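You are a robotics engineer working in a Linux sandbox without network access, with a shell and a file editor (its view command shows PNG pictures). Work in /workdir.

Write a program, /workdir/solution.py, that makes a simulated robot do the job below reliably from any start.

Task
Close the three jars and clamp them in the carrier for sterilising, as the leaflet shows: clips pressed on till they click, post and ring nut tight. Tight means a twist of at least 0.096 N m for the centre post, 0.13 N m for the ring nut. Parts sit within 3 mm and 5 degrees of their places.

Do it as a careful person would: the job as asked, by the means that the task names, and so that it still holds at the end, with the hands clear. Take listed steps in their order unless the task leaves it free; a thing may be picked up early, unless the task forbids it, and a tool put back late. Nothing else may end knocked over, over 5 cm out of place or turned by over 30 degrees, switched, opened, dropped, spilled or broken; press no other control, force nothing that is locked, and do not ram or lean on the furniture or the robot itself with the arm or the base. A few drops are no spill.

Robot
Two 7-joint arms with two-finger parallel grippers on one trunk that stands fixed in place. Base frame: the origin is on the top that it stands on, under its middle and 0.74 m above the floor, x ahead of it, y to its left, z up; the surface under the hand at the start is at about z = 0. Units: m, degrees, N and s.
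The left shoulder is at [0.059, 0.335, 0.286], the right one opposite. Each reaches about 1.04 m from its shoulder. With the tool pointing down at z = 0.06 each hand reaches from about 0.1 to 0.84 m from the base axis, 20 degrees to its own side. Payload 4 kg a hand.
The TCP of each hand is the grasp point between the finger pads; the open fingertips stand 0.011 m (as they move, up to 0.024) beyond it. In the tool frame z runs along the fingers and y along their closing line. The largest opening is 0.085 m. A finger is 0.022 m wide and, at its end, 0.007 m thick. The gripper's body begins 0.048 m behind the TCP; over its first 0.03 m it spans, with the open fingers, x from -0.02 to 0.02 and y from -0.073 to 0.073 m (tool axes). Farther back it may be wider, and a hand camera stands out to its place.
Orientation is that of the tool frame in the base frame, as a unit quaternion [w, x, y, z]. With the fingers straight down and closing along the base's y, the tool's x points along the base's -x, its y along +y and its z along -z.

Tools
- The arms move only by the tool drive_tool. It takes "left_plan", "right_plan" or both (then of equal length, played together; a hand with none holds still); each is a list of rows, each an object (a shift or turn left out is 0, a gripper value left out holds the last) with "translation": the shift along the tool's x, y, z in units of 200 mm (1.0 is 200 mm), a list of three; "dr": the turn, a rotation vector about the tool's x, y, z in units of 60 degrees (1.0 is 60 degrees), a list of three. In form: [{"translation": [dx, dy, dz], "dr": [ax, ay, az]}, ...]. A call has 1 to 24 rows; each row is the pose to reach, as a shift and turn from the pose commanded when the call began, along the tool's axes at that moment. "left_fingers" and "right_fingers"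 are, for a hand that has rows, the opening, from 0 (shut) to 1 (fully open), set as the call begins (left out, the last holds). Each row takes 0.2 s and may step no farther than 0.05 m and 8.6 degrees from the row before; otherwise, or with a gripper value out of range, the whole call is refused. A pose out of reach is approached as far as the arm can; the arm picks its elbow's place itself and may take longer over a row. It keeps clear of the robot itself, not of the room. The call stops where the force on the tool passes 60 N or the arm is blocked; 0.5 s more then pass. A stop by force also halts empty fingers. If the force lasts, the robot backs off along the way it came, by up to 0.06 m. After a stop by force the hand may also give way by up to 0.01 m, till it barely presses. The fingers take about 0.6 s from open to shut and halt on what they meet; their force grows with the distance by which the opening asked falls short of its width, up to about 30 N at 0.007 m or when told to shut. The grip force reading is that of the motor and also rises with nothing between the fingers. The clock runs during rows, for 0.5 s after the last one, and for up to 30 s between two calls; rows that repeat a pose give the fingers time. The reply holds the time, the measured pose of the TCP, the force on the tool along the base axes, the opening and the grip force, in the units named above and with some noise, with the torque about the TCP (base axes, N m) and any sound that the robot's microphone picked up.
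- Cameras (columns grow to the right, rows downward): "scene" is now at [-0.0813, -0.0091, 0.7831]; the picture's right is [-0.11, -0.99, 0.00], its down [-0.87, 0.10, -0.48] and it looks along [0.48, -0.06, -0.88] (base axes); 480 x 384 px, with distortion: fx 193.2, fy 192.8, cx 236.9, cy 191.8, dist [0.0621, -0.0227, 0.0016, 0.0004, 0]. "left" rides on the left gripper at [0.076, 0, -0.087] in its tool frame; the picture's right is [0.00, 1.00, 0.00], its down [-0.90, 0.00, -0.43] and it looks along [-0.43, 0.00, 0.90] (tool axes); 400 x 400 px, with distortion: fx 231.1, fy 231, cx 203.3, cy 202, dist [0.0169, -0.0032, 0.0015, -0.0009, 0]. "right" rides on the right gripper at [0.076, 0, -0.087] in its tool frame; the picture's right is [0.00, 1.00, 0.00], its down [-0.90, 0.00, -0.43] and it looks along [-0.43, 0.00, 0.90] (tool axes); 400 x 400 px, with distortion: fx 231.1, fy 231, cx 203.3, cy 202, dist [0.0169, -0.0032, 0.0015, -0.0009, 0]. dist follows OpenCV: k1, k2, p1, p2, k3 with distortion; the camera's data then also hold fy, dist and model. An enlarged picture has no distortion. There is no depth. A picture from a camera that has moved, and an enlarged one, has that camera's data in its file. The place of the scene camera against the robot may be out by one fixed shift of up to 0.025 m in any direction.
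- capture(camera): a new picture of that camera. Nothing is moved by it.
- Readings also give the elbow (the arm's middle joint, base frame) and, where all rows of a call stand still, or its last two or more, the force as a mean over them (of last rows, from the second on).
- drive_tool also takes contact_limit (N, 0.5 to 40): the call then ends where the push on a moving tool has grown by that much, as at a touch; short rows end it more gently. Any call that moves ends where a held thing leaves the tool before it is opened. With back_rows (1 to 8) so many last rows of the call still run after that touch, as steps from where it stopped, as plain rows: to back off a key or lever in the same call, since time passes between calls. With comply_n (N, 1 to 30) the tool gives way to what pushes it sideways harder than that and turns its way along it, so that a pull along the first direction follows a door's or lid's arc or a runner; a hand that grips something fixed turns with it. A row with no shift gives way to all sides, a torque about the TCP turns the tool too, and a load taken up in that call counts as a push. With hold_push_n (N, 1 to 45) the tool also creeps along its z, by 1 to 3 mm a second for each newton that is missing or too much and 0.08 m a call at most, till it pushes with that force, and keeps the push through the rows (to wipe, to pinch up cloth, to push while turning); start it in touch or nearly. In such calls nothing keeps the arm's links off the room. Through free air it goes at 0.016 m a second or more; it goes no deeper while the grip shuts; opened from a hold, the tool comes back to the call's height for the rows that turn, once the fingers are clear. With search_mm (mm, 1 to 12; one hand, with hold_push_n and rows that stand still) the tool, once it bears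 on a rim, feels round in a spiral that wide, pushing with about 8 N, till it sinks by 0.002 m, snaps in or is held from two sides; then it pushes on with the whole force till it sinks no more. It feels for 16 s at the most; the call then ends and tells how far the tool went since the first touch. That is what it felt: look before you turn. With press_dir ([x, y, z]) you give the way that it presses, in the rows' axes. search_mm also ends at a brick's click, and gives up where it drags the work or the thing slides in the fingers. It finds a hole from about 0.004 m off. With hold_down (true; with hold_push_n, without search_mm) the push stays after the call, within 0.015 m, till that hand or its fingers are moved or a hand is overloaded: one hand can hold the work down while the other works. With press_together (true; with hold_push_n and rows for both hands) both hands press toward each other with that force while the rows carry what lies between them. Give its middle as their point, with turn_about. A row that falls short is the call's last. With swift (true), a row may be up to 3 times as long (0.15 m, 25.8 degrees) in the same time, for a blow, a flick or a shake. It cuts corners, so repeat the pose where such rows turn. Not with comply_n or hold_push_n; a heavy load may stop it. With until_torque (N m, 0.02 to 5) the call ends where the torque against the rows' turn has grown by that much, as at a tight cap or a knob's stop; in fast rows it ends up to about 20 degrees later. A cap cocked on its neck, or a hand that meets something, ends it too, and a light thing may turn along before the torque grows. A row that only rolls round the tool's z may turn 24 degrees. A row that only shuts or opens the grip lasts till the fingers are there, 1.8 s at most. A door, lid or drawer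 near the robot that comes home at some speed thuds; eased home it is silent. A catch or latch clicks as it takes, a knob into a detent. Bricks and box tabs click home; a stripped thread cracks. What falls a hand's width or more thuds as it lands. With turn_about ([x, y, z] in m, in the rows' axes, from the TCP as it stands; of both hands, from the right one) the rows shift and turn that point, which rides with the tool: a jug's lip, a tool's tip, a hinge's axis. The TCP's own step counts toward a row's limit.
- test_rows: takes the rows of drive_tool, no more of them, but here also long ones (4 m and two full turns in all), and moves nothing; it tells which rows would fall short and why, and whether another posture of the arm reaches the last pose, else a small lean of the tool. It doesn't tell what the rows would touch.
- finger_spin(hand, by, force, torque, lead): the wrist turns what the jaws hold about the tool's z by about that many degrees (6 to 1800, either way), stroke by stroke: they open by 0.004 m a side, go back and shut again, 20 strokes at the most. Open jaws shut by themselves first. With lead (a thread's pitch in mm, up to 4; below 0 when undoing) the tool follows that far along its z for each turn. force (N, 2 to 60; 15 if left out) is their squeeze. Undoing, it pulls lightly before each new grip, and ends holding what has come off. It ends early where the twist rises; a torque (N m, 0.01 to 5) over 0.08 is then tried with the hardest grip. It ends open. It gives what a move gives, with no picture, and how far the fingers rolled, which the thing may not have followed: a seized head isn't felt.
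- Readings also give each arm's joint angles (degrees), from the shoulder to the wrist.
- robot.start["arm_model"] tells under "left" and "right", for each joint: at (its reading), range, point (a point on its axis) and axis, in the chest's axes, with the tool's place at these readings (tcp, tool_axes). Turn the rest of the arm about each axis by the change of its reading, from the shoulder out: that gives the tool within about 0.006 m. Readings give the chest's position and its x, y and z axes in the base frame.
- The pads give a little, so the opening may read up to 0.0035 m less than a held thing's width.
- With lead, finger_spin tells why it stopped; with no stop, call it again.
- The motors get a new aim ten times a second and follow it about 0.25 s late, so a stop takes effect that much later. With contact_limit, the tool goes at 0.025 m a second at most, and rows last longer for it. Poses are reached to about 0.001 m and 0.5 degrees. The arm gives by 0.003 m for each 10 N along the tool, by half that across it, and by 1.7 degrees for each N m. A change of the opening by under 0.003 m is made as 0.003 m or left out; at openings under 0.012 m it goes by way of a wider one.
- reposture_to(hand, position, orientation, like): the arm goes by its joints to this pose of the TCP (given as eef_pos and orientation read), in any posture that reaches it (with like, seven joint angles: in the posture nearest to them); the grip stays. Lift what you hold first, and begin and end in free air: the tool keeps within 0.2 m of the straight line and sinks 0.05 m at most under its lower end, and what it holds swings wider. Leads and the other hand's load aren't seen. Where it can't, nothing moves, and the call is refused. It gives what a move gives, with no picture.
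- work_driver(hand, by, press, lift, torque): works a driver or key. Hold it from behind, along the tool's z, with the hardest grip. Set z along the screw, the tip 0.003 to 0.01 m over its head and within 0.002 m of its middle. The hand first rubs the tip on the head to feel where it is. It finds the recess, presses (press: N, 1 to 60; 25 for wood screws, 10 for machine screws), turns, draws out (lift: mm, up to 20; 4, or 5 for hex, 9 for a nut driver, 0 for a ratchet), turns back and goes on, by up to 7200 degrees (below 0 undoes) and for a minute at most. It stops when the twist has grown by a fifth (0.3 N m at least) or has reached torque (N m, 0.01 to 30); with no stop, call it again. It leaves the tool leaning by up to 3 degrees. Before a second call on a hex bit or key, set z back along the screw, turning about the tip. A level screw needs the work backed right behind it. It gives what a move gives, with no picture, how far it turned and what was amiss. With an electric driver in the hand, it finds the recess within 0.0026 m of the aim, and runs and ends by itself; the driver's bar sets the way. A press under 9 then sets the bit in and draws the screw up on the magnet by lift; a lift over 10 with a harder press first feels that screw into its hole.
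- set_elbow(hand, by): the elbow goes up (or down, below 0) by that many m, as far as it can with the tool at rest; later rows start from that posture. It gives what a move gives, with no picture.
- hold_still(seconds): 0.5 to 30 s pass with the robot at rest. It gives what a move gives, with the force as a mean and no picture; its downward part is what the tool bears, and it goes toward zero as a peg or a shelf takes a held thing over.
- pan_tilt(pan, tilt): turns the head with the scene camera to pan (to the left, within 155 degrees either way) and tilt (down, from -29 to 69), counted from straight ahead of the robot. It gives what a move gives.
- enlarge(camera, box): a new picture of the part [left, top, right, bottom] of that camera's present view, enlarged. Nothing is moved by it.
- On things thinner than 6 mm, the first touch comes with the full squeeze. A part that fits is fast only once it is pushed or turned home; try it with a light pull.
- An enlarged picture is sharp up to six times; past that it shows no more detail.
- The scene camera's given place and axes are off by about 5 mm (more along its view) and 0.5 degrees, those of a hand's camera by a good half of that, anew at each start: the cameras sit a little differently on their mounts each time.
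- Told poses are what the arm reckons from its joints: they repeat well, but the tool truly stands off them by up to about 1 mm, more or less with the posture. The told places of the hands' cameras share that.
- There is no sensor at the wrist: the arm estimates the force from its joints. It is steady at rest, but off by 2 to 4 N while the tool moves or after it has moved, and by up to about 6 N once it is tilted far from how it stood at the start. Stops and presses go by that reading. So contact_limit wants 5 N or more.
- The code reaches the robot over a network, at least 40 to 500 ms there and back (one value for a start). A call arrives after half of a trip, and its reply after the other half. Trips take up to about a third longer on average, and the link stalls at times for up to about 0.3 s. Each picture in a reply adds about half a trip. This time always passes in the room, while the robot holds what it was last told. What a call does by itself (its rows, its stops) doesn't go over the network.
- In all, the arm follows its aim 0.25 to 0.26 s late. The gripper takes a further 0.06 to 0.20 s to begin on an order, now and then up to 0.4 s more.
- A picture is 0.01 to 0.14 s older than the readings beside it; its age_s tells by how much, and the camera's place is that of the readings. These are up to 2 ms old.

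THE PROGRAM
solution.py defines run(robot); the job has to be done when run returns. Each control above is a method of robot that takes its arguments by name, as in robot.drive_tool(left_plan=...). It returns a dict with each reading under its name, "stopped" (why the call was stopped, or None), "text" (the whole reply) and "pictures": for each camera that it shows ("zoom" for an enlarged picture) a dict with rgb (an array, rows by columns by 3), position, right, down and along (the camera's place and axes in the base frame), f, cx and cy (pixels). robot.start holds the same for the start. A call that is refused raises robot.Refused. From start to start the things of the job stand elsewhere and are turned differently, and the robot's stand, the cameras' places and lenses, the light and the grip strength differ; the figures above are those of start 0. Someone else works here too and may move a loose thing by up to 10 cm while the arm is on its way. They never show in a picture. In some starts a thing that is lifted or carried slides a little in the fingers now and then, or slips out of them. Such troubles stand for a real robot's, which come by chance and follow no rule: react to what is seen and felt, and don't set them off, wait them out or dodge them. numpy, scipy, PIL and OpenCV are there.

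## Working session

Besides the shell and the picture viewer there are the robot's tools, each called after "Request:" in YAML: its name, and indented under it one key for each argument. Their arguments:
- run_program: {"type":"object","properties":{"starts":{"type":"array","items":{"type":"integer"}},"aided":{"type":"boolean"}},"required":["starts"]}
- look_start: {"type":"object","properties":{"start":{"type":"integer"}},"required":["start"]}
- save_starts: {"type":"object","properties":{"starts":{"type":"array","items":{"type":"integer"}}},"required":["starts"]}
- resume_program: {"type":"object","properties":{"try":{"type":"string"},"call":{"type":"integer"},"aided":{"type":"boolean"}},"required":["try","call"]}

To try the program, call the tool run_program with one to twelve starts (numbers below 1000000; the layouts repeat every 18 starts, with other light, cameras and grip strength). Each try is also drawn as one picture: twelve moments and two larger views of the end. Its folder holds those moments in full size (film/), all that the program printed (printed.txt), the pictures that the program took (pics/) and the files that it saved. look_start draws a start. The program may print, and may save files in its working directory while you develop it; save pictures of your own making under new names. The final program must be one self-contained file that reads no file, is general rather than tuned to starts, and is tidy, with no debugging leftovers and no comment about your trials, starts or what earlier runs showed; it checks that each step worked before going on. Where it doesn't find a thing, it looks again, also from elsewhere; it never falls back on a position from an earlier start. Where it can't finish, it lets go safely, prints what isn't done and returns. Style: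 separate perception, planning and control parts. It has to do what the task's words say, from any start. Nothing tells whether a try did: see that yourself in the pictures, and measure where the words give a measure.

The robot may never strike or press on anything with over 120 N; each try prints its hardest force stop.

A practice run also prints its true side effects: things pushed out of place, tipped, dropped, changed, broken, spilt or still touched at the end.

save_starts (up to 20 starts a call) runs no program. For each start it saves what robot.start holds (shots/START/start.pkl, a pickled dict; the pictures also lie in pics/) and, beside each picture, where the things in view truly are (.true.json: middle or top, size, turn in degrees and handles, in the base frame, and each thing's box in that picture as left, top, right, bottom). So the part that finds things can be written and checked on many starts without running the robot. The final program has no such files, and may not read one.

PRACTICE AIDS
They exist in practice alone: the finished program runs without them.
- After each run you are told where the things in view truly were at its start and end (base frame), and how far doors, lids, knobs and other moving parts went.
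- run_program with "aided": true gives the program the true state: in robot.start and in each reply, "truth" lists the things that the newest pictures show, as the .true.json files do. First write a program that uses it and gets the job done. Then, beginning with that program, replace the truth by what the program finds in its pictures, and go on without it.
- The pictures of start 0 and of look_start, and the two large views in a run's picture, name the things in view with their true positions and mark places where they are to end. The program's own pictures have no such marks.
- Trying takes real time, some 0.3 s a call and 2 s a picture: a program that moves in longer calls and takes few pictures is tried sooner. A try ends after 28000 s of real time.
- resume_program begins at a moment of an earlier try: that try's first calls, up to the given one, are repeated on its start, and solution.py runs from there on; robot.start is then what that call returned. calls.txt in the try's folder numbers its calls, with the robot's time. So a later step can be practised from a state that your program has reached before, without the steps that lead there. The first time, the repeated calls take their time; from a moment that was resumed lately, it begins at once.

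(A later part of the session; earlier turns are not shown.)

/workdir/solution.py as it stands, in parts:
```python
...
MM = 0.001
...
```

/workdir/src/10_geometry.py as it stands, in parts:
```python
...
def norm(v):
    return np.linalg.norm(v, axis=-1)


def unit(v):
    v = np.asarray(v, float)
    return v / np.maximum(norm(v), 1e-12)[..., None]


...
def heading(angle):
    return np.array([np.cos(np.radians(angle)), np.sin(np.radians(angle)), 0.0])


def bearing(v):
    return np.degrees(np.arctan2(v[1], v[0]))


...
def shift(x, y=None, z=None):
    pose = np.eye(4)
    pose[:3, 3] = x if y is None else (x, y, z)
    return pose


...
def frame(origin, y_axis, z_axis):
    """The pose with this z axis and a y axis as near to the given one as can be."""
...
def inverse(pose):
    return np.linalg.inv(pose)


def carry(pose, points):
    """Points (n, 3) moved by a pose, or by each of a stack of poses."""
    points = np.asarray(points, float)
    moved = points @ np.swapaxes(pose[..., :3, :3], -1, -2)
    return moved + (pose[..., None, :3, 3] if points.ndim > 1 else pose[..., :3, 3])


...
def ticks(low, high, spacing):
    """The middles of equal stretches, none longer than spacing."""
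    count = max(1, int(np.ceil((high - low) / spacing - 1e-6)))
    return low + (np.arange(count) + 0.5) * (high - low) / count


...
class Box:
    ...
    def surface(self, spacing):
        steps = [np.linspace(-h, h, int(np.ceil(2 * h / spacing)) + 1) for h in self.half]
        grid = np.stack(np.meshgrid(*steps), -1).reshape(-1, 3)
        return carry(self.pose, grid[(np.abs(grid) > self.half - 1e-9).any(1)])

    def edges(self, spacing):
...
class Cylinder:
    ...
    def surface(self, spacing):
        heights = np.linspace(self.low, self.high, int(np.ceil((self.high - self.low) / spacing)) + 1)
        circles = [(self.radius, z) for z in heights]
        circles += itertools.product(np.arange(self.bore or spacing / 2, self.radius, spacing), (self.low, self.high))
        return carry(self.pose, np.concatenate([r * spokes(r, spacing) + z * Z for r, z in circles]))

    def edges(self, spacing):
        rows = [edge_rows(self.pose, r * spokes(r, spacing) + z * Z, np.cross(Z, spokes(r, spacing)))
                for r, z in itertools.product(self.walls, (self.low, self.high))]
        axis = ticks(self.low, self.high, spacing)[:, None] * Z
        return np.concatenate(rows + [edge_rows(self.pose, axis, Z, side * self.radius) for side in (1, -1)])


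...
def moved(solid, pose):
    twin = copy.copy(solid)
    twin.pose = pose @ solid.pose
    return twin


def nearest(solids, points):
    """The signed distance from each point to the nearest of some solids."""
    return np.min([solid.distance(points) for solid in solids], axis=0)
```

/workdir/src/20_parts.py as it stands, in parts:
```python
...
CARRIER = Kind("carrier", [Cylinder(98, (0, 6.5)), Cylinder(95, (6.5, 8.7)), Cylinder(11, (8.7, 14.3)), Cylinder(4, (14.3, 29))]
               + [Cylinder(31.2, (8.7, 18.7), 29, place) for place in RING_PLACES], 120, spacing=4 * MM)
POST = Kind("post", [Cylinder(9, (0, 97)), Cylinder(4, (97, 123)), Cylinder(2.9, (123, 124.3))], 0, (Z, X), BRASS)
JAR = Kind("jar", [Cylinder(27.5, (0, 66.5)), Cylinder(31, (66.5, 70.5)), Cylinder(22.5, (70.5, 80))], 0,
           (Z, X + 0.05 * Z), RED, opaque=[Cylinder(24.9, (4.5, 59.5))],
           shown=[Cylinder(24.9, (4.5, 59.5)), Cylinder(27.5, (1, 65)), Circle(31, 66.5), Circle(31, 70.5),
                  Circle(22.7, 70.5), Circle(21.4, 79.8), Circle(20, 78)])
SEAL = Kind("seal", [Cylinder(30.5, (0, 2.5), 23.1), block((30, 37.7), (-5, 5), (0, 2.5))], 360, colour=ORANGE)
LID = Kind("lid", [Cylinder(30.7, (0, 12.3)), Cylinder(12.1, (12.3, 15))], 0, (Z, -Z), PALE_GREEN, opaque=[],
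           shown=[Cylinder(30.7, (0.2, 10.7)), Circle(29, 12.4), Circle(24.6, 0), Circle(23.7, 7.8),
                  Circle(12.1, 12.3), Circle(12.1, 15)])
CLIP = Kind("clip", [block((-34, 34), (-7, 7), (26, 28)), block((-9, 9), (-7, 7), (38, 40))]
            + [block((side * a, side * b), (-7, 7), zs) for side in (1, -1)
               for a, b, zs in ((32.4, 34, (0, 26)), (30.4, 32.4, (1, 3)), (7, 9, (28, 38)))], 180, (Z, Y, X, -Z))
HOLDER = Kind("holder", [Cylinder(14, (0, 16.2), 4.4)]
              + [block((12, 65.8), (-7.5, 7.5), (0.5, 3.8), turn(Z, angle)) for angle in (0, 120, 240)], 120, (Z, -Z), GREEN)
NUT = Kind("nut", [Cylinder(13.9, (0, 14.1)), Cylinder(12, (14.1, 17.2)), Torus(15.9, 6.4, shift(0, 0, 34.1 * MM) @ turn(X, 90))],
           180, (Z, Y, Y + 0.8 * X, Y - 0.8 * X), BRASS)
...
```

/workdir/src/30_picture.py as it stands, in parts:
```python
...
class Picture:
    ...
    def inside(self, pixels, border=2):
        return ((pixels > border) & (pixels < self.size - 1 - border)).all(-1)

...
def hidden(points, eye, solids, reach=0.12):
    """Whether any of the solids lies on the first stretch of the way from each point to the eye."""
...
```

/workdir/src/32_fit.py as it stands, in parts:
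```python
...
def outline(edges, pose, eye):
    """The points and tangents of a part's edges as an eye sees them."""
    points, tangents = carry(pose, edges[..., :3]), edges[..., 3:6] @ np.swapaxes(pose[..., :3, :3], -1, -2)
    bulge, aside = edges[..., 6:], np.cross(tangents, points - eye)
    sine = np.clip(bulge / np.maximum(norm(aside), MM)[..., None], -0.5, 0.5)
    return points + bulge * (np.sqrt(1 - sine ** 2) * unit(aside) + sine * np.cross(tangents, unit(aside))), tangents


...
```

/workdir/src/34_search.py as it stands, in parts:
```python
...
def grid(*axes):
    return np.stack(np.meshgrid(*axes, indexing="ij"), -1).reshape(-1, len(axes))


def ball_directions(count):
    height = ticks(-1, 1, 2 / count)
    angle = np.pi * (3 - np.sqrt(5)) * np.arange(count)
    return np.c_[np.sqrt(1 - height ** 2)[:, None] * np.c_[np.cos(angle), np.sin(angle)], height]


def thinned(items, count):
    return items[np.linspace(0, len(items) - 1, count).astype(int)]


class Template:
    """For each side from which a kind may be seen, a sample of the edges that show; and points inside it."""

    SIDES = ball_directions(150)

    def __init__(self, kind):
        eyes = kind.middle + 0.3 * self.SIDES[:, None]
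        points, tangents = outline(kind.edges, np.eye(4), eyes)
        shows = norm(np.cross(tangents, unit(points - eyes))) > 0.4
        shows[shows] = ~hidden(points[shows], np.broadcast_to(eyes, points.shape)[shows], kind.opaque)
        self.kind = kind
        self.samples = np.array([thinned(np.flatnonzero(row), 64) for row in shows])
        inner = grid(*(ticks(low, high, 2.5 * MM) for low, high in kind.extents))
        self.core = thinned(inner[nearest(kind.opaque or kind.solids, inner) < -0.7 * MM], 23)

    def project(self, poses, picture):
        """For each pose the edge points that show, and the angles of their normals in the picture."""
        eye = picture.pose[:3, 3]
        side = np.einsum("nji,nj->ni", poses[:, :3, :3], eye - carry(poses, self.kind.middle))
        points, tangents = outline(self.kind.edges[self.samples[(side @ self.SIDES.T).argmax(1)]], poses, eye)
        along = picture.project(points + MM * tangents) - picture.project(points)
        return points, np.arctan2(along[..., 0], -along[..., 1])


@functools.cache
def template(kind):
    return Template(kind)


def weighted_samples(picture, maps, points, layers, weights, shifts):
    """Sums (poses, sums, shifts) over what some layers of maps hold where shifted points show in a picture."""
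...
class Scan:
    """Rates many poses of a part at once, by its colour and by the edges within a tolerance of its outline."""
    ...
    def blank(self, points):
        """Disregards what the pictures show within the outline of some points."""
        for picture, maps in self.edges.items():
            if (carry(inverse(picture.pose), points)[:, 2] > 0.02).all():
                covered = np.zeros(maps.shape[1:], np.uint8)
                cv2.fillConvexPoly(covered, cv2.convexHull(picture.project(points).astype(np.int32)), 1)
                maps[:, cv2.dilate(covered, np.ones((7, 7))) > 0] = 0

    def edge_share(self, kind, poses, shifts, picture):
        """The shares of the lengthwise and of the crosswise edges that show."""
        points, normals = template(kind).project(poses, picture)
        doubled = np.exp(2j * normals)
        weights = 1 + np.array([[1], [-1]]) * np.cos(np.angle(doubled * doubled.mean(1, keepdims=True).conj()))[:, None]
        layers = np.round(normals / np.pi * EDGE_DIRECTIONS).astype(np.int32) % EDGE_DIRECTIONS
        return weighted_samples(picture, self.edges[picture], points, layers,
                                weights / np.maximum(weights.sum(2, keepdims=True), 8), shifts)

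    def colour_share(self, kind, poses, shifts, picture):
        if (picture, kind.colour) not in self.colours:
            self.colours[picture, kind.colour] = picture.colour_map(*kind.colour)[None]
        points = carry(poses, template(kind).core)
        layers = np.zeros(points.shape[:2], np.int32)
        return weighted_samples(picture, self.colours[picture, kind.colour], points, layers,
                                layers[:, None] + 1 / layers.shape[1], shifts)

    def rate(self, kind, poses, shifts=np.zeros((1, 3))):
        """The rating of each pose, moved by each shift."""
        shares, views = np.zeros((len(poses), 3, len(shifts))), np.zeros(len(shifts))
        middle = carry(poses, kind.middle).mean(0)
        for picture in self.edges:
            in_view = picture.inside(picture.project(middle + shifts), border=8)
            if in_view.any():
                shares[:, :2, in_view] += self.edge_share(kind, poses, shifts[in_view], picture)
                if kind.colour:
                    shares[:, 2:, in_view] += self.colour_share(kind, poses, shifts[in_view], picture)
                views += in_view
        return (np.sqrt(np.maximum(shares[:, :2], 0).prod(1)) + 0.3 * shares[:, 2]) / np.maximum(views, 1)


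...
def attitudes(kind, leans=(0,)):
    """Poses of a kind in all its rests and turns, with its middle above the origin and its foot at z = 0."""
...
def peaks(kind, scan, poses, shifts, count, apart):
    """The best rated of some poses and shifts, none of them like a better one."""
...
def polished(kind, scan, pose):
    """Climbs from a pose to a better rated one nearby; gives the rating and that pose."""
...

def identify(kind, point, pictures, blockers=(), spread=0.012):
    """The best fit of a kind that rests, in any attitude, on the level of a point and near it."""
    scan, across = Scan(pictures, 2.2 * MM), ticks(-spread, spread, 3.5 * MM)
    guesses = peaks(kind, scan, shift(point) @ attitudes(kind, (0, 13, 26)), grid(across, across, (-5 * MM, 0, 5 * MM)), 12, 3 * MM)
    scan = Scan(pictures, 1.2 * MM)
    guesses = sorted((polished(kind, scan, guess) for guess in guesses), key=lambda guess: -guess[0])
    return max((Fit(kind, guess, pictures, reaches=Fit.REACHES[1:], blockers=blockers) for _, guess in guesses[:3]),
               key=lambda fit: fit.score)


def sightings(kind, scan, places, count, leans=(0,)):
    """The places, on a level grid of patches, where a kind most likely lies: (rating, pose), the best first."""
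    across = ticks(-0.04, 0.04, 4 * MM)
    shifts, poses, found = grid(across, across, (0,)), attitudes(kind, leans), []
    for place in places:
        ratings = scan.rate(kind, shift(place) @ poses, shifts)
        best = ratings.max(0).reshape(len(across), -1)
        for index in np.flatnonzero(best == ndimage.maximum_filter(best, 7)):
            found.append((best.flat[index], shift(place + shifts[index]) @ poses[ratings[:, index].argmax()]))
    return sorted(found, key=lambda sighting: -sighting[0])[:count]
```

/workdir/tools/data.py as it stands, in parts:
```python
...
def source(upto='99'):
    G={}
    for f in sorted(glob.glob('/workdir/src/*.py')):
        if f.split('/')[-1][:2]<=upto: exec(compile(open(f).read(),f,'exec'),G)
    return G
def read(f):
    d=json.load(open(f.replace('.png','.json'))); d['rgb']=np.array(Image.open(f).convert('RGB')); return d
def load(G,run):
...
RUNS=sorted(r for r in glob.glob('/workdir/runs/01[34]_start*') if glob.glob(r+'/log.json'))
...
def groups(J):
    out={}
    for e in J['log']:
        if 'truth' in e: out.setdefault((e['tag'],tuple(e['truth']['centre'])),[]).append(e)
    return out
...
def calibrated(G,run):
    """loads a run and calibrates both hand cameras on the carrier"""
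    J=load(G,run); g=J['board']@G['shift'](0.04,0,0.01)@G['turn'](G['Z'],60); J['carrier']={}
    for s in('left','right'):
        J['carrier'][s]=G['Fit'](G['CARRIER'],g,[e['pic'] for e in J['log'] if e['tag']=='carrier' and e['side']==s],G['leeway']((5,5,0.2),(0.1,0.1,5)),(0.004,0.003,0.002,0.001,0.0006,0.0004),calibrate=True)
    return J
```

View /workdir/v/t.png

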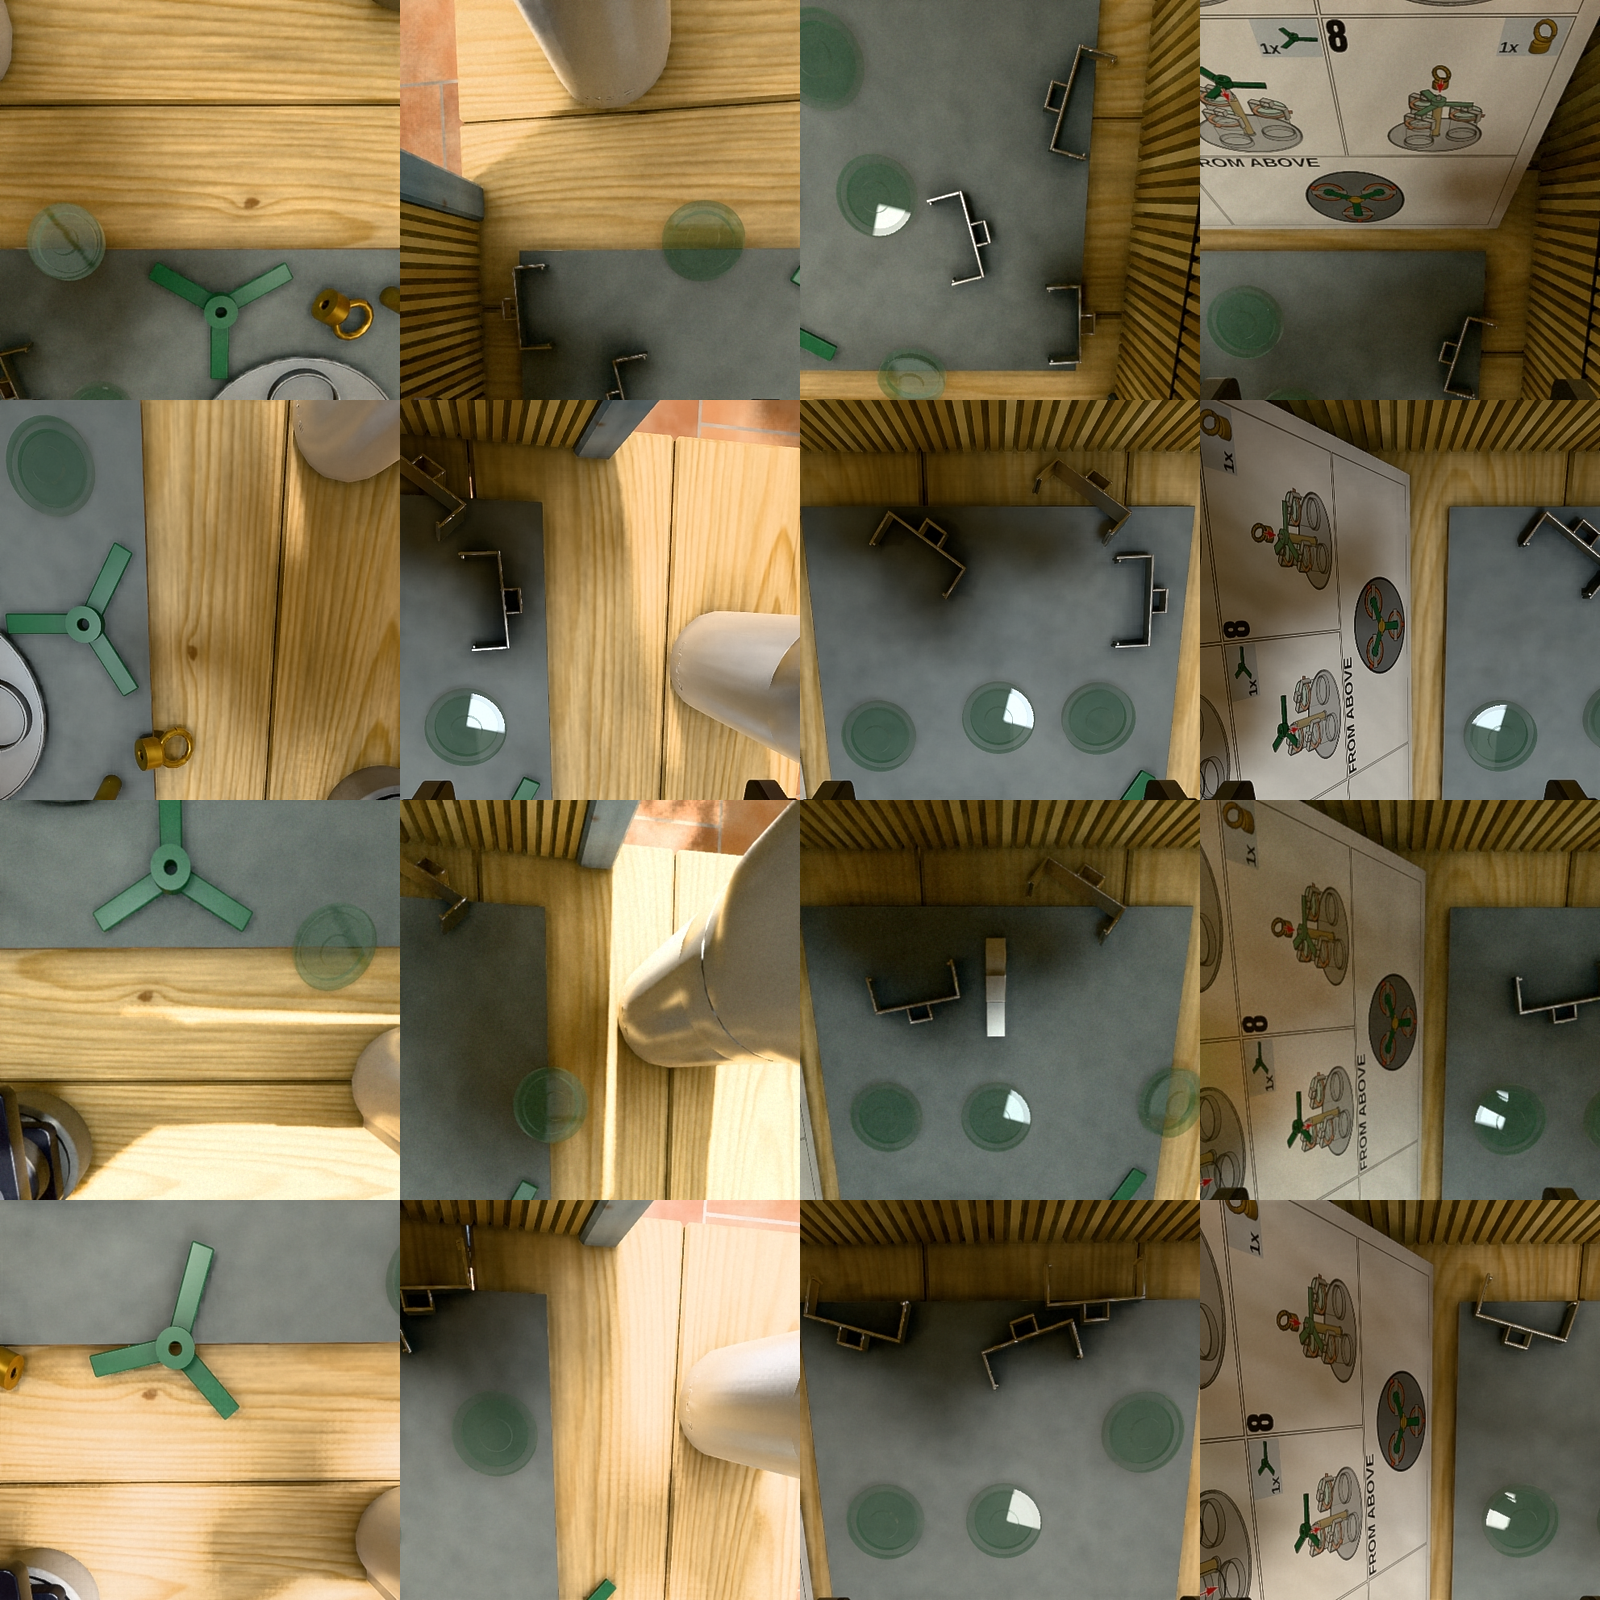

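```bash
cd /workdir && python3 - <<'E'
p='src/34_search.py'; s=open(p).read()
a=s.index('    def rate(');b=s.index('@functools.cache\ndef attitudes')
s=s[:a]+'''    def rate(self, kind, poses, shifts):
        """The rating of each pose, moved by each shift."""
        shares, views = np.zeros((len(poses), 3, len(shifts))), np.zeros(len(shifts))
        middles = carry(poses, kind.middle).mean(0) + shifts
        around = middles + 0.6 * kind.radius * np.array([X, Y, -X, -Y])[:, None]
        for picture in self.edges:
            covered = picture.inside(picture.project(around)).mean(0)
            in_view = covered > 0.4
            if in_view.any():
                shares[:, :2, in_view] += self.edge_share(kind, poses, shifts[in_view], picture)
                if kind.colour:
                    shares[:, 2:, in_view] += self.colour_share(kind, poses, shifts[in_view], picture)
                views += covered * in_view
        return (np.sqrt(np.maximum(shares[:, :2], 0).prod(1)) + 0.3 * shares[:, 2]) / np.maximum(views, 1)


'''+s[b:]
s=s.replace('def sightings(kind, scan, places, count, leans=(0,)):','def sightings(kind, scan, places, count):').replace('attitudes(kind, leans), []','attitudes(kind), []').replace('ticks(-0.04, 0.04, 4 * MM)','ticks(-0.04, 0.04, 3.4 * MM)')
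s=s.replace('''    scan, across = Scan(pictures, 2.2 * MM), ticks''','''    pictures = [picture for picture in pictures if picture.inside(picture.project(point))]
    scan, across = Scan(pictures, 2.2 * MM), ticks''')
open(p,'w').write(s)
E
cat > /tmp/c.py <<'E'
import sys,time; sys.path.insert(0,'/workdir/tools')
from data import *; from viz import *
G=source('44'); globals().update({k:v for k,v in G.items() if not k.startswith('__')})
np.set_printoptions(precision=2,suppress=True,linewidth=200)
KINDS=[(SEAL,3),(HOLDER,1),(JAR,3),(LID,3),(NUT,1),(POST,1),(CLIP,3)]
for run in RUNS[int(sys.argv[1])::2][:int(sys.argv[2])]:
    J=calibrated(G,run); pics=[e['pic'] for e in J['log'] if e['tag']=='tile']; B=J['board']
    scan=Scan(pics,2.5*MM); t0=time.time(); known=[]; line_=[]
    scan.blank(carry(J['carrier']['left'].pose,CARRIER.hull))
    places=carry(B,grid(ticks(-.32,.32,.08),ticks(-.4,.4,.08),[0.008]))
    for k,n in KINDS:
        out=[]; got=0; seen=[]; new=[]
        for r,T in sightings(k,scan,places,300):
            P=carry(T,k.middle); l=carry(inverse(B),P)
            if (l[0]>0.15 and l[1]<0.085) or np.hypot(l[0]-0.04,l[1])<0.105 or l[1]<-0.375 or any(norm(P[:2]-o)<0.02 for o in seen) or any(norm((P-o)[:2])<rr for o,rr in known): continue
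            seen.append(P[:2]); f=identify(k,P*[1,1,0]+[0,0,0.007],pics); P=carry(f.pose,k.middle)
            t=min((t for t in J['things'] if k.name in t['name']),key=lambda t:norm(np.array(t['centre'][:2])-P[:2])); dd=norm(np.array(t['centre'][:2])-P[:2]); ok=dd<0.016
            out.append(f"{f.score:.2f}"+('*' if ok else ''))
            if ok: got+=1; known.append((P,0.03 if k in(SEAL,JAR,LID) else 0.015)); new+=[moved(s,f.pose) for s in k.solids]
            if (got>=n and len(out)>n+2) or len(out)>15: break
        for s in new: scan.blank(s.surface(0.005))
        line_.append(k.name+' '+' '.join(out))
    print(run[-7:],'%.0fs'%(time.time()-t0),' | '.join(line_).replace('0.','.'))
E
export OMP_NUM_THREADS=1; (python3 /tmp/c.py 0 4 > /tmp/o0 2>&1 & python3 /tmp/c.py 1 4  > /tmp/o1 2>&1; wait); cat /tmp/o0 /tmp/o1
```

```text
start18 43s seal .82* .73* .74* .57 .53 .52 | holder .75* .19 .47* .13 | jar .51* .43* .45* .35 .34 .48 | lid .48* .39* .45* .20 .25 .17 | nut .65* .35* .33 .53 | post .27 .57* .37 .48 | clip .63* .68* .65* .50 .60 .52
start20 43s seal .81* .71* .75* .57 .64 .64 | holder .75* .18 .23 .44 | jar .51* .46* .47* .29* .33 .36 | lid .50* .53* .57* .23 .27 .20 | nut .73* .35 .37 .38 | post .58* .28 .32 .29 | clip .59* .66* .51 .61 .57 .49 .64 .66 .25 .53 .53 .52 .49 .32 .51*
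start23 48s seal .82* .78* .71* .57 .49 .51 | holder .70* .34* .18 .26 | jar .51* .59* .52* .35 .35 .17 | lid .49* .44* .44* .24 .24 .20 | nut .65* .41 .38 .28 | post .61* .46 .48 .43 | clip .66* .66* .49 .62 .47 .29 .57 .51 .33 .45 .37 .51 .53 .42 .53 .27
start25 46s seal .62* .71* .65* .60 .52 .49 | holder .72* .49* .18 .17 | jar .50* .49* .49* .22 .33 .48 | lid .47* .51* .44* .21 .30 .15 | nut .53* .30* .30 .23 | post .60* .55 .48 .48 | clip .69* .77* .55 .46 .60 .31 .62 .57 .29 .59 .34 .47 .31 .61 .60 .54
start19 43s seal .81* .75* .78* .57 .55 .50 | holder .72* .18 .36 .21 | jar .53* .50* .45* .19 .34 .27 | lid .49* .46* .42* .16 .21 .14 | nut .70* .28 .53 .31 | post .64* .41 .33 .34 | clip .61* .58* .57* .45 .56 .34
start21 49s seal .85* .74* .75* .59 .70 .57 | holder .73* .29* .27 .19 | jar .56* .52* .58* .40 .18 .32 | lid .56* .60* .53* .26 .19 .24 | nut .40* .70* .39 .45* | post .63* .44 .46 .46 | clip .74* .67* .61 .62 .57 .61 .50 .37 .62 .58 .44 .61 .45 .55 .43 .53
start24 42s seal .85* .81* .77* .54 .63 .58 | holder .71* .21* .22 .16 | jar .61* .40* .46* .28 .35* .39* | lid .56* .49* .51* .24 .16 .27 | nut .62* .37 .24 .37 | post .67* .45 .54 .34 | clip .66* .58* .56* .45 .64 .66
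start26 44s seal .85* .82* .80* .55 .62 .58 | holder .78* .27 .22 .21 | jar .50* .61* .44 .37 .35* .21 | lid .53* .52* .52* .22 .23 .30 | nut .65* .44 .26 .43 | post .59* .35 .33 .40 | clip .67* .66* .40 .63 .43 .54 .39 .30 .65 .61 .62 .65*
```

```bash
cd /workdir && python3 - <<'E'
p='src/34_search.py'; s=open(p).read()
a=s.index('def identify(');b=s.index('def sightings')
s=s[:a]+'''def guesses(kind, point, pictures, spread=0.014):
    """Likely poses of a kind that rests in any attitude near a point: (rating, pose), the best first."""
    pictures = [picture for picture in pictures if picture.inside(picture.project(point))]
    across = ticks(-spread, spread, 3.5 * MM)
    rough = peaks(kind, Scan(pictures, 2.2 * MM), shift(point) @ attitudes(kind, (0, 13, 26)),
                  grid(across, across, (-5 * MM, 0, 5 * MM)), 12, 3 * MM)
    scan = Scan(pictures, 1.0 * MM)
    return sorted((polished(kind, scan, pose) for pose in rough), key=lambda guess: -guess[0])


def identify(kind, point, pictures, blockers=()):
    return max((Fit(kind, pose, pictures, reaches=Fit.REACHES[1:], blockers=blockers)
                for _, pose in guesses(kind, point, pictures)[:3]), key=lambda fit: fit.score)


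'''+s[b:]
open(p,'w').write(s)
s=open('/tmp/c.py').read()
s=s.replace("f=identify(k,P*[1,1,0]+[0,0,0.007],pics); P=carry(f.pose,k.middle)","sc,pose=guesses(k,P*[1,1,0]+[0,0,0.007],pics)[0]; P=carry(pose,k.middle)").replace("f.score","sc").replace("f.pose","pose").replace("J['carrier']['left'].pose","J['carrier']['left'].pose")
open('/tmp/c.py','w').write(s)
E
export OMP_NUM_THREADS=1; (python3 /tmp/c.py 0 4 > /tmp/o0 2>&1 & python3 /tmp/c.py 1 4  > /tmp/o1 2>&1; wait); cat /tmp/o0 /tmp/o1
```

```text
start18 39s seal .74* .75* .68* .38 .38 .34 | holder .90* .35 .63* .32 | jar .57* .50* .40* .27 .23 .23 | lid .60* .59* .56* .23 .21 .24 | nut .69* .52* .56 .50 | post .71 .69* .66 .57 | clip .42* .46* .48* .29 .42 .40
start20 40s seal .71* .73* .66* .40 .42 .41 | holder .78* .33 .28 .32 | jar .63* .46* .49* .44* .28 .23 | lid .57* .55* .52* .21 .21 .33 | nut .77* .50 .55 .48 | post .70* .50 .51 .55 | clip .41* .44* .38 .40 .33 .31 .40 .34 .31 .35 .36 .34 .26 .29*
start23 41s seal .74* .75* .69* .41 .34 .35 | holder .89* .51* .32 .31 | jar .54* .53* .45* .30 .21 .23 | lid .58* .55* .55* .20 .27 .22 | nut .76* .50 .55 .41 | post .77* .52 .54 .55 | clip .58* .43* .43 .40 .34* .33
start25 44s seal .73* .71* .71* .38 .35 .35 | holder .87* .59* .29 .32 | jar .49* .48* .42* .18 .17 .21 | lid .58* .54* .40* .24 .25 .25 | nut .73* .59* .49 .44 | post .73* .59 .57 .53 | clip .41* .65* .53* .34 .41 .29
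start19 40s seal .74* .74* .71* .42 .36 .36 | holder .81* .35 .52 .29 | jar .51* .48* .48* .27 .23 .22 | lid .56* .59* .45* .31 .18 .28 | nut .79* .41 .56 .50 | post .84* .51 .47 .46 | clip .44* .42* .38* .35 .39 .32
start21 44s seal .72* .68* .73* .42 .45 .42 | holder .80* .43* .34 .29 | jar .54* .55* .51* .24 .33* .22 | lid .61* .62* .56* .19 .19 .20 | nut .84* .51 .67* .42 | post .82* .55 .52 .42 | clip .51* .40* .35 .32 .42 .42 .36 .28 .33 .34 .29 .35 .35 .32 .36 .34
start24 42s seal .70* .70* .70* .42 .43 .40 | holder .72* .35* .24 .22 | jar .54* .48* .48* .34 .39* .40* | lid .59* .52* .53* .18 .29 .16 | nut .74* .50 .44 .51 | post .81* .54 .53 .40 | clip .52* .34* .43* .36 .37 .38
start26 48s seal .69* .68* .70* .39 .43 .43 | holder .79* .34 .30 .25 | jar .54* .53* .45 .21 .34* .16 | lid .54* .53* .54* .22 .33 .22 | nut .72* .52 .40 .47 | post .79* .72 .74 .50 | clip .47* .41* .31 .37 .30 .31 .31 .32 .30 .33 .36 .37*
```

```bash
cd /workdir && python3 - <<'E'
p='src/34_search.py'; s=open(p).read()
a=s.index('class Template');b=s.index('@functools.cache\ndef template')
s=s[:a]+'''def stretches(features, count):
    """Weights (count, n) that average over groups of like rows, the groups being grown from far-apart seeds."""
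    seeds = [features[norm(features - features.mean(0)).argmax()]]
    while len(seeds) < count:
        seeds.append(features[norm(features[:, None] - np.array(seeds)).min(1).argmax()])
    for _ in range(4):
        weights = np.exp(-(norm(features - np.array(seeds)[:, None]) / 0.3) ** 2) + 1e-12
        weights /= weights.sum(0)
        weights /= weights.sum(1, keepdims=True)
        seeds = weights @ features
    return weights


class Template:
    """For each side from which a kind may be seen, a sample of the edges that show, sorted into stretches."""

    SIDES = ball_directions(150)
    STRETCHES = 7

    def __init__(self, kind):
        eyes = kind.middle + 0.3 * self.SIDES[:, None]
        points, tangents = outline(kind.edges, np.eye(4), eyes)
        shows = norm(np.cross(tangents, unit(points - eyes))) > 0.6
        shows[shows] = ~hidden(points[shows], np.broadcast_to(eyes, points.shape)[shows], kind.opaque)
        self.kind, self.weights = kind, []
        self.samples = np.array([thinned(np.flatnonzero(row), 64) for row in shows])
        for side, seen, sample in zip(self.SIDES, points, self.samples):
            flat = frame(kind.middle, Z, side)[:3, :2]
            doubled = 2 * np.arctan2(*(tangents[sample] @ flat).T)
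            features = np.c_[seen[sample] @ flat / kind.radius, 0.4 * np.cos(doubled), 0.4 * np.sin(doubled)]
            self.weights.append(stretches(features, self.STRETCHES))
        self.weights = np.array(self.weights)
        inner = grid(*(ticks(low, high, 2.5 * MM) for low, high in kind.extents))
        self.core = thinned(inner[nearest(kind.opaque or kind.solids, inner) < -0.7 * MM], 23) if kind.colour else None

    def project(self, poses, picture):
        """For each pose the edge points that show, the directions of their normals, and the stretches' weights."""
        eye = picture.pose[:3, 3]
        sides = (np.einsum("nji,nj->ni", poses[:, :3, :3], eye - carry(poses, self.kind.middle)) @ self.SIDES.T).argmax(1)
        points, tangents = outline(self.kind.edges[self.samples[sides]], poses, eye)
        along = picture.project(points + MM * tangents) - picture.project(points)
        normals = np.round(np.arctan2(along[..., 0], -along[..., 1]) / np.pi * EDGE_DIRECTIONS)
        return points, normals.astype(np.int32) % EDGE_DIRECTIONS, self.weights[sides]


'''+s[b:]
a=s.index('    def edge_share');b=s.index('    def colour_share')
s=s[:a]+'''    def edge_share(self, kind, poses, shifts, picture):
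        """How much of the outline shows; a stretch that is missing altogether counts heavily."""
        shares = weighted_samples(picture, self.edges[picture], *template(kind).project(poses, picture), shifts)
        return np.exp(np.log(np.maximum(shares, 0) + 0.03).mean(1)) - 0.03

'''+s[b:]
s=s.replace("layers[:, None] + 1 / layers.shape[1], shifts)","layers[:, None] + 1 / layers.shape[1], shifts)[:, 0]")
a=s.index('    def rate(');b=s.index('@functools.cache\ndef attitudes')
s=s[:a]+'''    def rate(self, kind, poses, shifts):
        """The rating of each pose, moved by each shift."""
        total, views = np.zeros((len(poses), len(shifts))), np.zeros(len(shifts))
        middles = carry(poses, kind.middle).mean(0) + shifts
        around = middles + 0.8 * kind.radius * np.array([X, Y, -X, -Y])[:, None]
        for picture in self.edges:
            weight = picture.inside(picture.project(around)).mean(0) ** 3
            in_view = weight > 0.1
            if in_view.any():
                rating = self.edge_share(kind, poses, shifts[in_view], picture)
                if kind.colour:
                    rating += 0.3 * self.colour_share(kind, poses, shifts[in_view], picture)
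                total[:, in_view] += weight[in_view] * rating
                views += weight * in_view
        return total / np.maximum(views, 0.4)


'''+s[b:]
open(p,'w').write(s)
s=open('/tmp/c.py').read()
s=s.replace("""out.append(f"{sc:.2f}"+('*' if ok else ''))""","""out.append(f"{r:.2f}/{sc:.2f}"+('*' if ok else '(%.2f,%.2f)'%tuple(l[:2]) if k is CLIP and sc>0.25 else ''))""").replace("(got>=n and len(out)>n+2)","(got>=n and len(out)>n)")
open('/tmp/c.py','w').write(s)
E
export OMP_NUM_THREADS=1; (python3 /tmp/c.py 0 4 > /tmp/o0 2>&1 & python3 /tmp/c.py 1 4  > /tmp/o1 2>&1; wait); cat /tmp/o0 /tmp/o1
```

```text
start18 34s seal .80/.76* .71/.76* .66/.68* .41/.36 | holder .74/.82* .27/.28 | jar .51/.50* .51/.45* .42/.37* .23/.20 | lid .71/.62* .70/.60* .65/.54* .21/.20 | nut .61/.66* .46/.48 | post .49/.63* .43/.55 | clip .48/.42* .46/.46* .41/.44* .26/.32(.19,.40)
start20 31s seal .80/.73* .73/.74* .66/.68* .39/.36 | holder .50/.65* .25/.29 | jar .63/.54* .48/.42* .43/.38* .21/.22 | lid .60/.56* .58/.54* .49/.52* .19/.18 | nut .73/.79* .46/.46 | post .48/.62* .40/.55 | clip .44/.42* .41/.45* .29/.39(.00,.36) .25/.34*
start23 32s seal .81/.76* .75/.77* .69/.70* .36/.38 | holder .69/.78* .25/.61* | jar .58/.51* .54/.50* .45/.41* .15/.16 | lid .61/.58* .59/.54* .57/.56* .21/.19 | nut .72/.73* .40/.47 | post .56/.76* .43/.53 | clip .58/.58* .35/.43* .30/.32(-.14,.27) .28/.33(-.14,.30) .25/.30*
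start25 31s seal .79/.74* .75/.73* .72/.72* .34/.37 | holder .65/.80* .26/.64* | jar .56/.48* .54/.45* .45/.42* .15/.20 | lid .64/.57* .56/.55* .41/.39* .19/.22 | nut .71/.71* .47/.54* | post .57/.68* .44/.58 | clip .41/.65* .40/.44* .27/.27(-.14,.32) .25/.31(.14,-.36) .24/.48*
start19 34s seal .79/.76* .66/.75* .64/.73* .36/.39 | holder .69/.81* .29/.30 | jar .47/.42* .46/.40* .37/.47* .20/.30* | lid .62/.58* .61/.56* .40/.40* .18/.17 | nut .69/.81* .44/.50 | post .59/.76* .40/.49 | clip .49/.45* .38/.40* .37/.39* .26/.29(.16,.40)
start21 35s seal .80/.74* .71/.71* .70/.75* .44/.43 | holder .71/.78* .25/.39* | jar .54/.51* .52/.47* .46/.47* .19/.18 | lid .68/.60* .66/.61* .62/.55* .18/.17 | nut .57/.77* .44/.48 | post .49/.75* .41/.53 | clip .55/.50* .38/.39* .27/.30(.17,.40) .26/.41(.01,.36) .24/.34(-.13,.34) .24/.32(.12,-.34) .24/.33(.19,.40) .24/.34(-.07,.35) .23/.40(.03,.35) .23/.43(-.31,-.28) .22/.28(.14,-.31) .22/.33(.08,.35) .22/.33(-.05,.36) .22/.24 .21/.30(-.14,.29) .21/.26(.04,-.29)
start24 30s seal .75/.72* .67/.71* .67/.71* .43/.40 | holder .55/.67* .19/.24 | jar .50/.46* .44/.50* .40/.51* .27/.36 | lid .62/.58* .61/.54* .60/.54* .19/.17 | nut .74/.72* .45/.49 | post .55/.77* .42/.54 | clip .57/.52* .40/.37* .34/.35(-.31,-.23) .32/.43*
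start26 31s seal .76/.71* .65/.71* .65/.72* .40/.35 | holder .51/.64* .23/.29 | jar .54/.48* .50/.51* .41/.51 .21/.18 .19/.13 .18/.39* | lid .60/.54* .59/.54* .56/.53* .21/.19 | nut .55/.61* .43/.48 | post .44/.72* .41/.54 | clip .38/.48* .36/.40* .29/.30(-.11,.36) .27/.30(.16,.40) .27/.33(-.08,.36) .25/.31(-.27,-.32) .25/.33*
```

```bash
cd /workdir && cat > /tmp/e.py <<'E'
import sys,time; sys.path.insert(0,'/workdir/tools')
from data import *; from viz import *
G=source('44'); globals().update({k:v for k,v in G.items() if not k.startswith('__')})
np.set_printoptions(precision=2,suppress=True,linewidth=200)
K={k.name:k for k in [JAR,SEAL,LID,HOLDER,POST,NUT,CLIP]}; rng=np.random.default_rng(int(sys.argv[1])); rows=[]
def both(k,P,pics):
    f=identify(k,P,pics); sc=Scan(pics,0.6*MM); z=np.zeros((1,3))
    return f.score,np.mean([sc.edge_share(k,f.pose[None],z,p) for p in pics]),np.mean([sc.colour_share(k,f.pose[None],z,p) for p in pics]) if k.colour else 1
for run in RUNS[int(sys.argv[1])::2]:
    J=calibrated(G,run)
    sp=J['log'][0]['pic']; t0=time.time()
    s=sightings(CARRIER,Scan([sp],4*MM),grid(ticks(.2,.6,.08),ticks(-.32,.24,.08),[.01]),3)
    print(run[-7:],'scene',[(round(r,2),(T[:2,3]-J['carrier']['left'].pose[:2,3]).round(3),round(bearing(T[:3,0]))) for r,T in s],round(time.time()-t0,1))
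    for (tag,c),es in groups(J).items():
        P=np.array([*c[:2],0.007 if tag!='seal' else 0.012]); pics=[e['pic'] for e in es]
        rows.append((tag,1,tag,*both(K[tag],P,pics)))
        for o in rng.choice([n for n in K if n!=tag],1,replace=False):
            rows.append((o,0,tag,*both(K[o],P,pics)))
        if tag in('nut','clip','holder'):
            rows.append(('clip',0,'off'+tag,*both(CLIP,P+0.035*heading(rng.uniform(0,360)),pics)))
import pickle; pickle.dump(rows,open(f'/tmp/rows{sys.argv[1]}.pkl','wb'))
E
export OMP_NUM_THREADS=1; (python3 /tmp/e.py 0 > /tmp/o0 2>&1 & python3 /tmp/e.py 1 > /tmp/o1 2>&1; wait); cat /tmp/o0 /tmp/o1 | sed 's/np.float64//g; s/array//g'; python3 - <<'E'
import pickle
rows=pickle.load(open('/tmp/rows0.pkl','rb'))+pickle.load(open('/tmp/rows1.pkl','rb'))
for k in ('jar','seal','lid','holder','post','nut','clip'):
    f=lambda r:'%.2f/%.2f/%.2f'%r[3:]
    T=sorted([r for r in rows if r[0]==k and r[1]],key=lambda r:r[4]); F=sorted([r for r in rows if r[0]==k and not r[1]],key=lambda r:-r[4])
    print(k,'TRUE',*map(f,T[:5]),'..',f(T[-1]),'\n     FALSE',*[r[2]+' '+f(r) for r in F[:6]])
E
```

```text
start18 scene [((0.49), ([ 0.01, -0.01]), 56), ((0.21), ([ 0.02, -0.17]), 84), ((0.19), ([-0.07,  0.26]), 36)] 1.0
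start20 scene [((0.53), ([ 0.01, -0.  ]), 60), ((0.22), ([-0.08,  0.26]), 20), ((0.21), ([-0.1, -0. ]), -4)] 0.4
start23 scene [((0.55), ([0., 0.]), 56), ((0.54), ([0.01, 0.  ]), 60), ((0.31), ([0.  , 0.26]), 20)] 0.3
start25 scene [((0.52), ([ 0.02, -0.01]), 60), ((0.32), ([-0.08,  0.26]), 16), ((0.32), ([0.02, 0.26]), 20)] 0.4
start19 scene [((0.52), ([ 0.01, -0.01]), 60), ((0.34), ([0.01, 0.26]), 20), ((0.22), ([-0.09, -0.17]), 96)] 1.0
start21 scene [((0.48), ([ 0.01, -0.01]), 60), ((0.21), ([-0.08, -0.17]), 84), ((0.21), ([0.02, 0.31]), 88)] 0.3
start24 scene [((0.57), ([ 0.02, -0.01]), 56), ((0.28), ([0.02, 0.25]), 24), ((0.23), ([-0.08, -0.18]), 92)] 0.3
start26 scene [((0.52), ([0.01, 0.01]), 56), ((0.23), ([-0.08,  0.27]), 28), ((0.23), ([-0.1,  0. ]), -4)] 0.4
jar TRUE 0.54/0.18/0.46 0.62/0.20/0.53 0.39/0.21/0.68 0.66/0.21/0.57 0.44/0.21/0.63 .. 0.64/0.27/0.46 
     FALSE seal 0.21/0.06/0.04 seal 0.25/0.06/0.02 lid 0.21/0.05/0.00 post 0.12/0.05/0.00 seal 0.19/0.05/0.04 clip 0.19/0.04/0.00
seal TRUE 0.81/0.33/0.96 0.81/0.34/0.98 0.78/0.34/0.99 0.81/0.34/0.99 0.78/0.34/1.00 .. 0.84/0.41/0.95 
     FALSE lid 0.50/0.24/0.00 jar 0.32/0.10/0.27 jar 0.29/0.07/0.15 jar 0.31/0.07/0.31 clip 0.24/0.07/0.00 jar 0.28/0.06/0.34
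lid TRUE 0.23/0.05/0.63 0.53/0.23/0.57 0.59/0.25/0.77 0.59/0.27/0.83 0.60/0.28/0.49 .. 0.77/0.40/0.95 
     FALSE seal 0.48/0.18/0.06 seal 0.47/0.17/0.04 seal 0.48/0.17/0.07 seal 0.45/0.17/0.07 seal 0.46/0.15/0.07 seal 0.49/0.15/0.08
holder TRUE 0.70/0.48/0.90 0.74/0.48/0.54 0.71/0.50/0.97 0.76/0.52/0.65 0.77/0.53/0.84 .. 0.80/0.53/0.66 
     FALSE nut 0.21/0.08/0.00 post 0.17/0.07/0.00 post 0.14/0.07/0.00 jar 0.17/0.06/0.00 clip 0.18/0.06/0.04 jar 0.17/0.06/0.00
post TRUE 0.60/0.43/0.65 0.62/0.45/0.66 0.62/0.46/0.61 0.62/0.49/0.65 0.69/0.50/0.62 .. 0.59/0.51/0.63 
     FALSE holder 0.22/0.13/0.00 holder 0.23/0.13/0.04 holder 0.26/0.11/0.00 clip 0.44/0.11/0.69 lid 0.48/0.11/0.07 clip 0.34/0.09/0.73
nut TRUE 0.80/0.30/0.91 0.83/0.31/0.88 0.82/0.31/0.92 0.80/0.32/0.96 0.80/0.33/0.91 .. 0.79/0.37/0.84 
     FALSE holder 0.32/0.21/0.00 lid 0.29/0.13/0.00 post 0.20/0.12/0.55 lid 0.23/0.11/0.00 lid 0.23/0.09/0.00 seal 0.35/0.09/0.12
clip TRUE 0.20/0.05/1.00 0.62/0.28/1.00 0.70/0.29/1.00 0.64/0.31/1.00 0.71/0.33/1.00 .. 0.74/0.45/1.00 
     FALSE holder 0.29/0.17/1.00 offholder 0.35/0.16/1.00 offholder 0.32/0.16/1.00 offholder 0.29/0.14/1.00 offholder 0.35/0.14/1.00 offholder 0.32/0.12/1.00
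```

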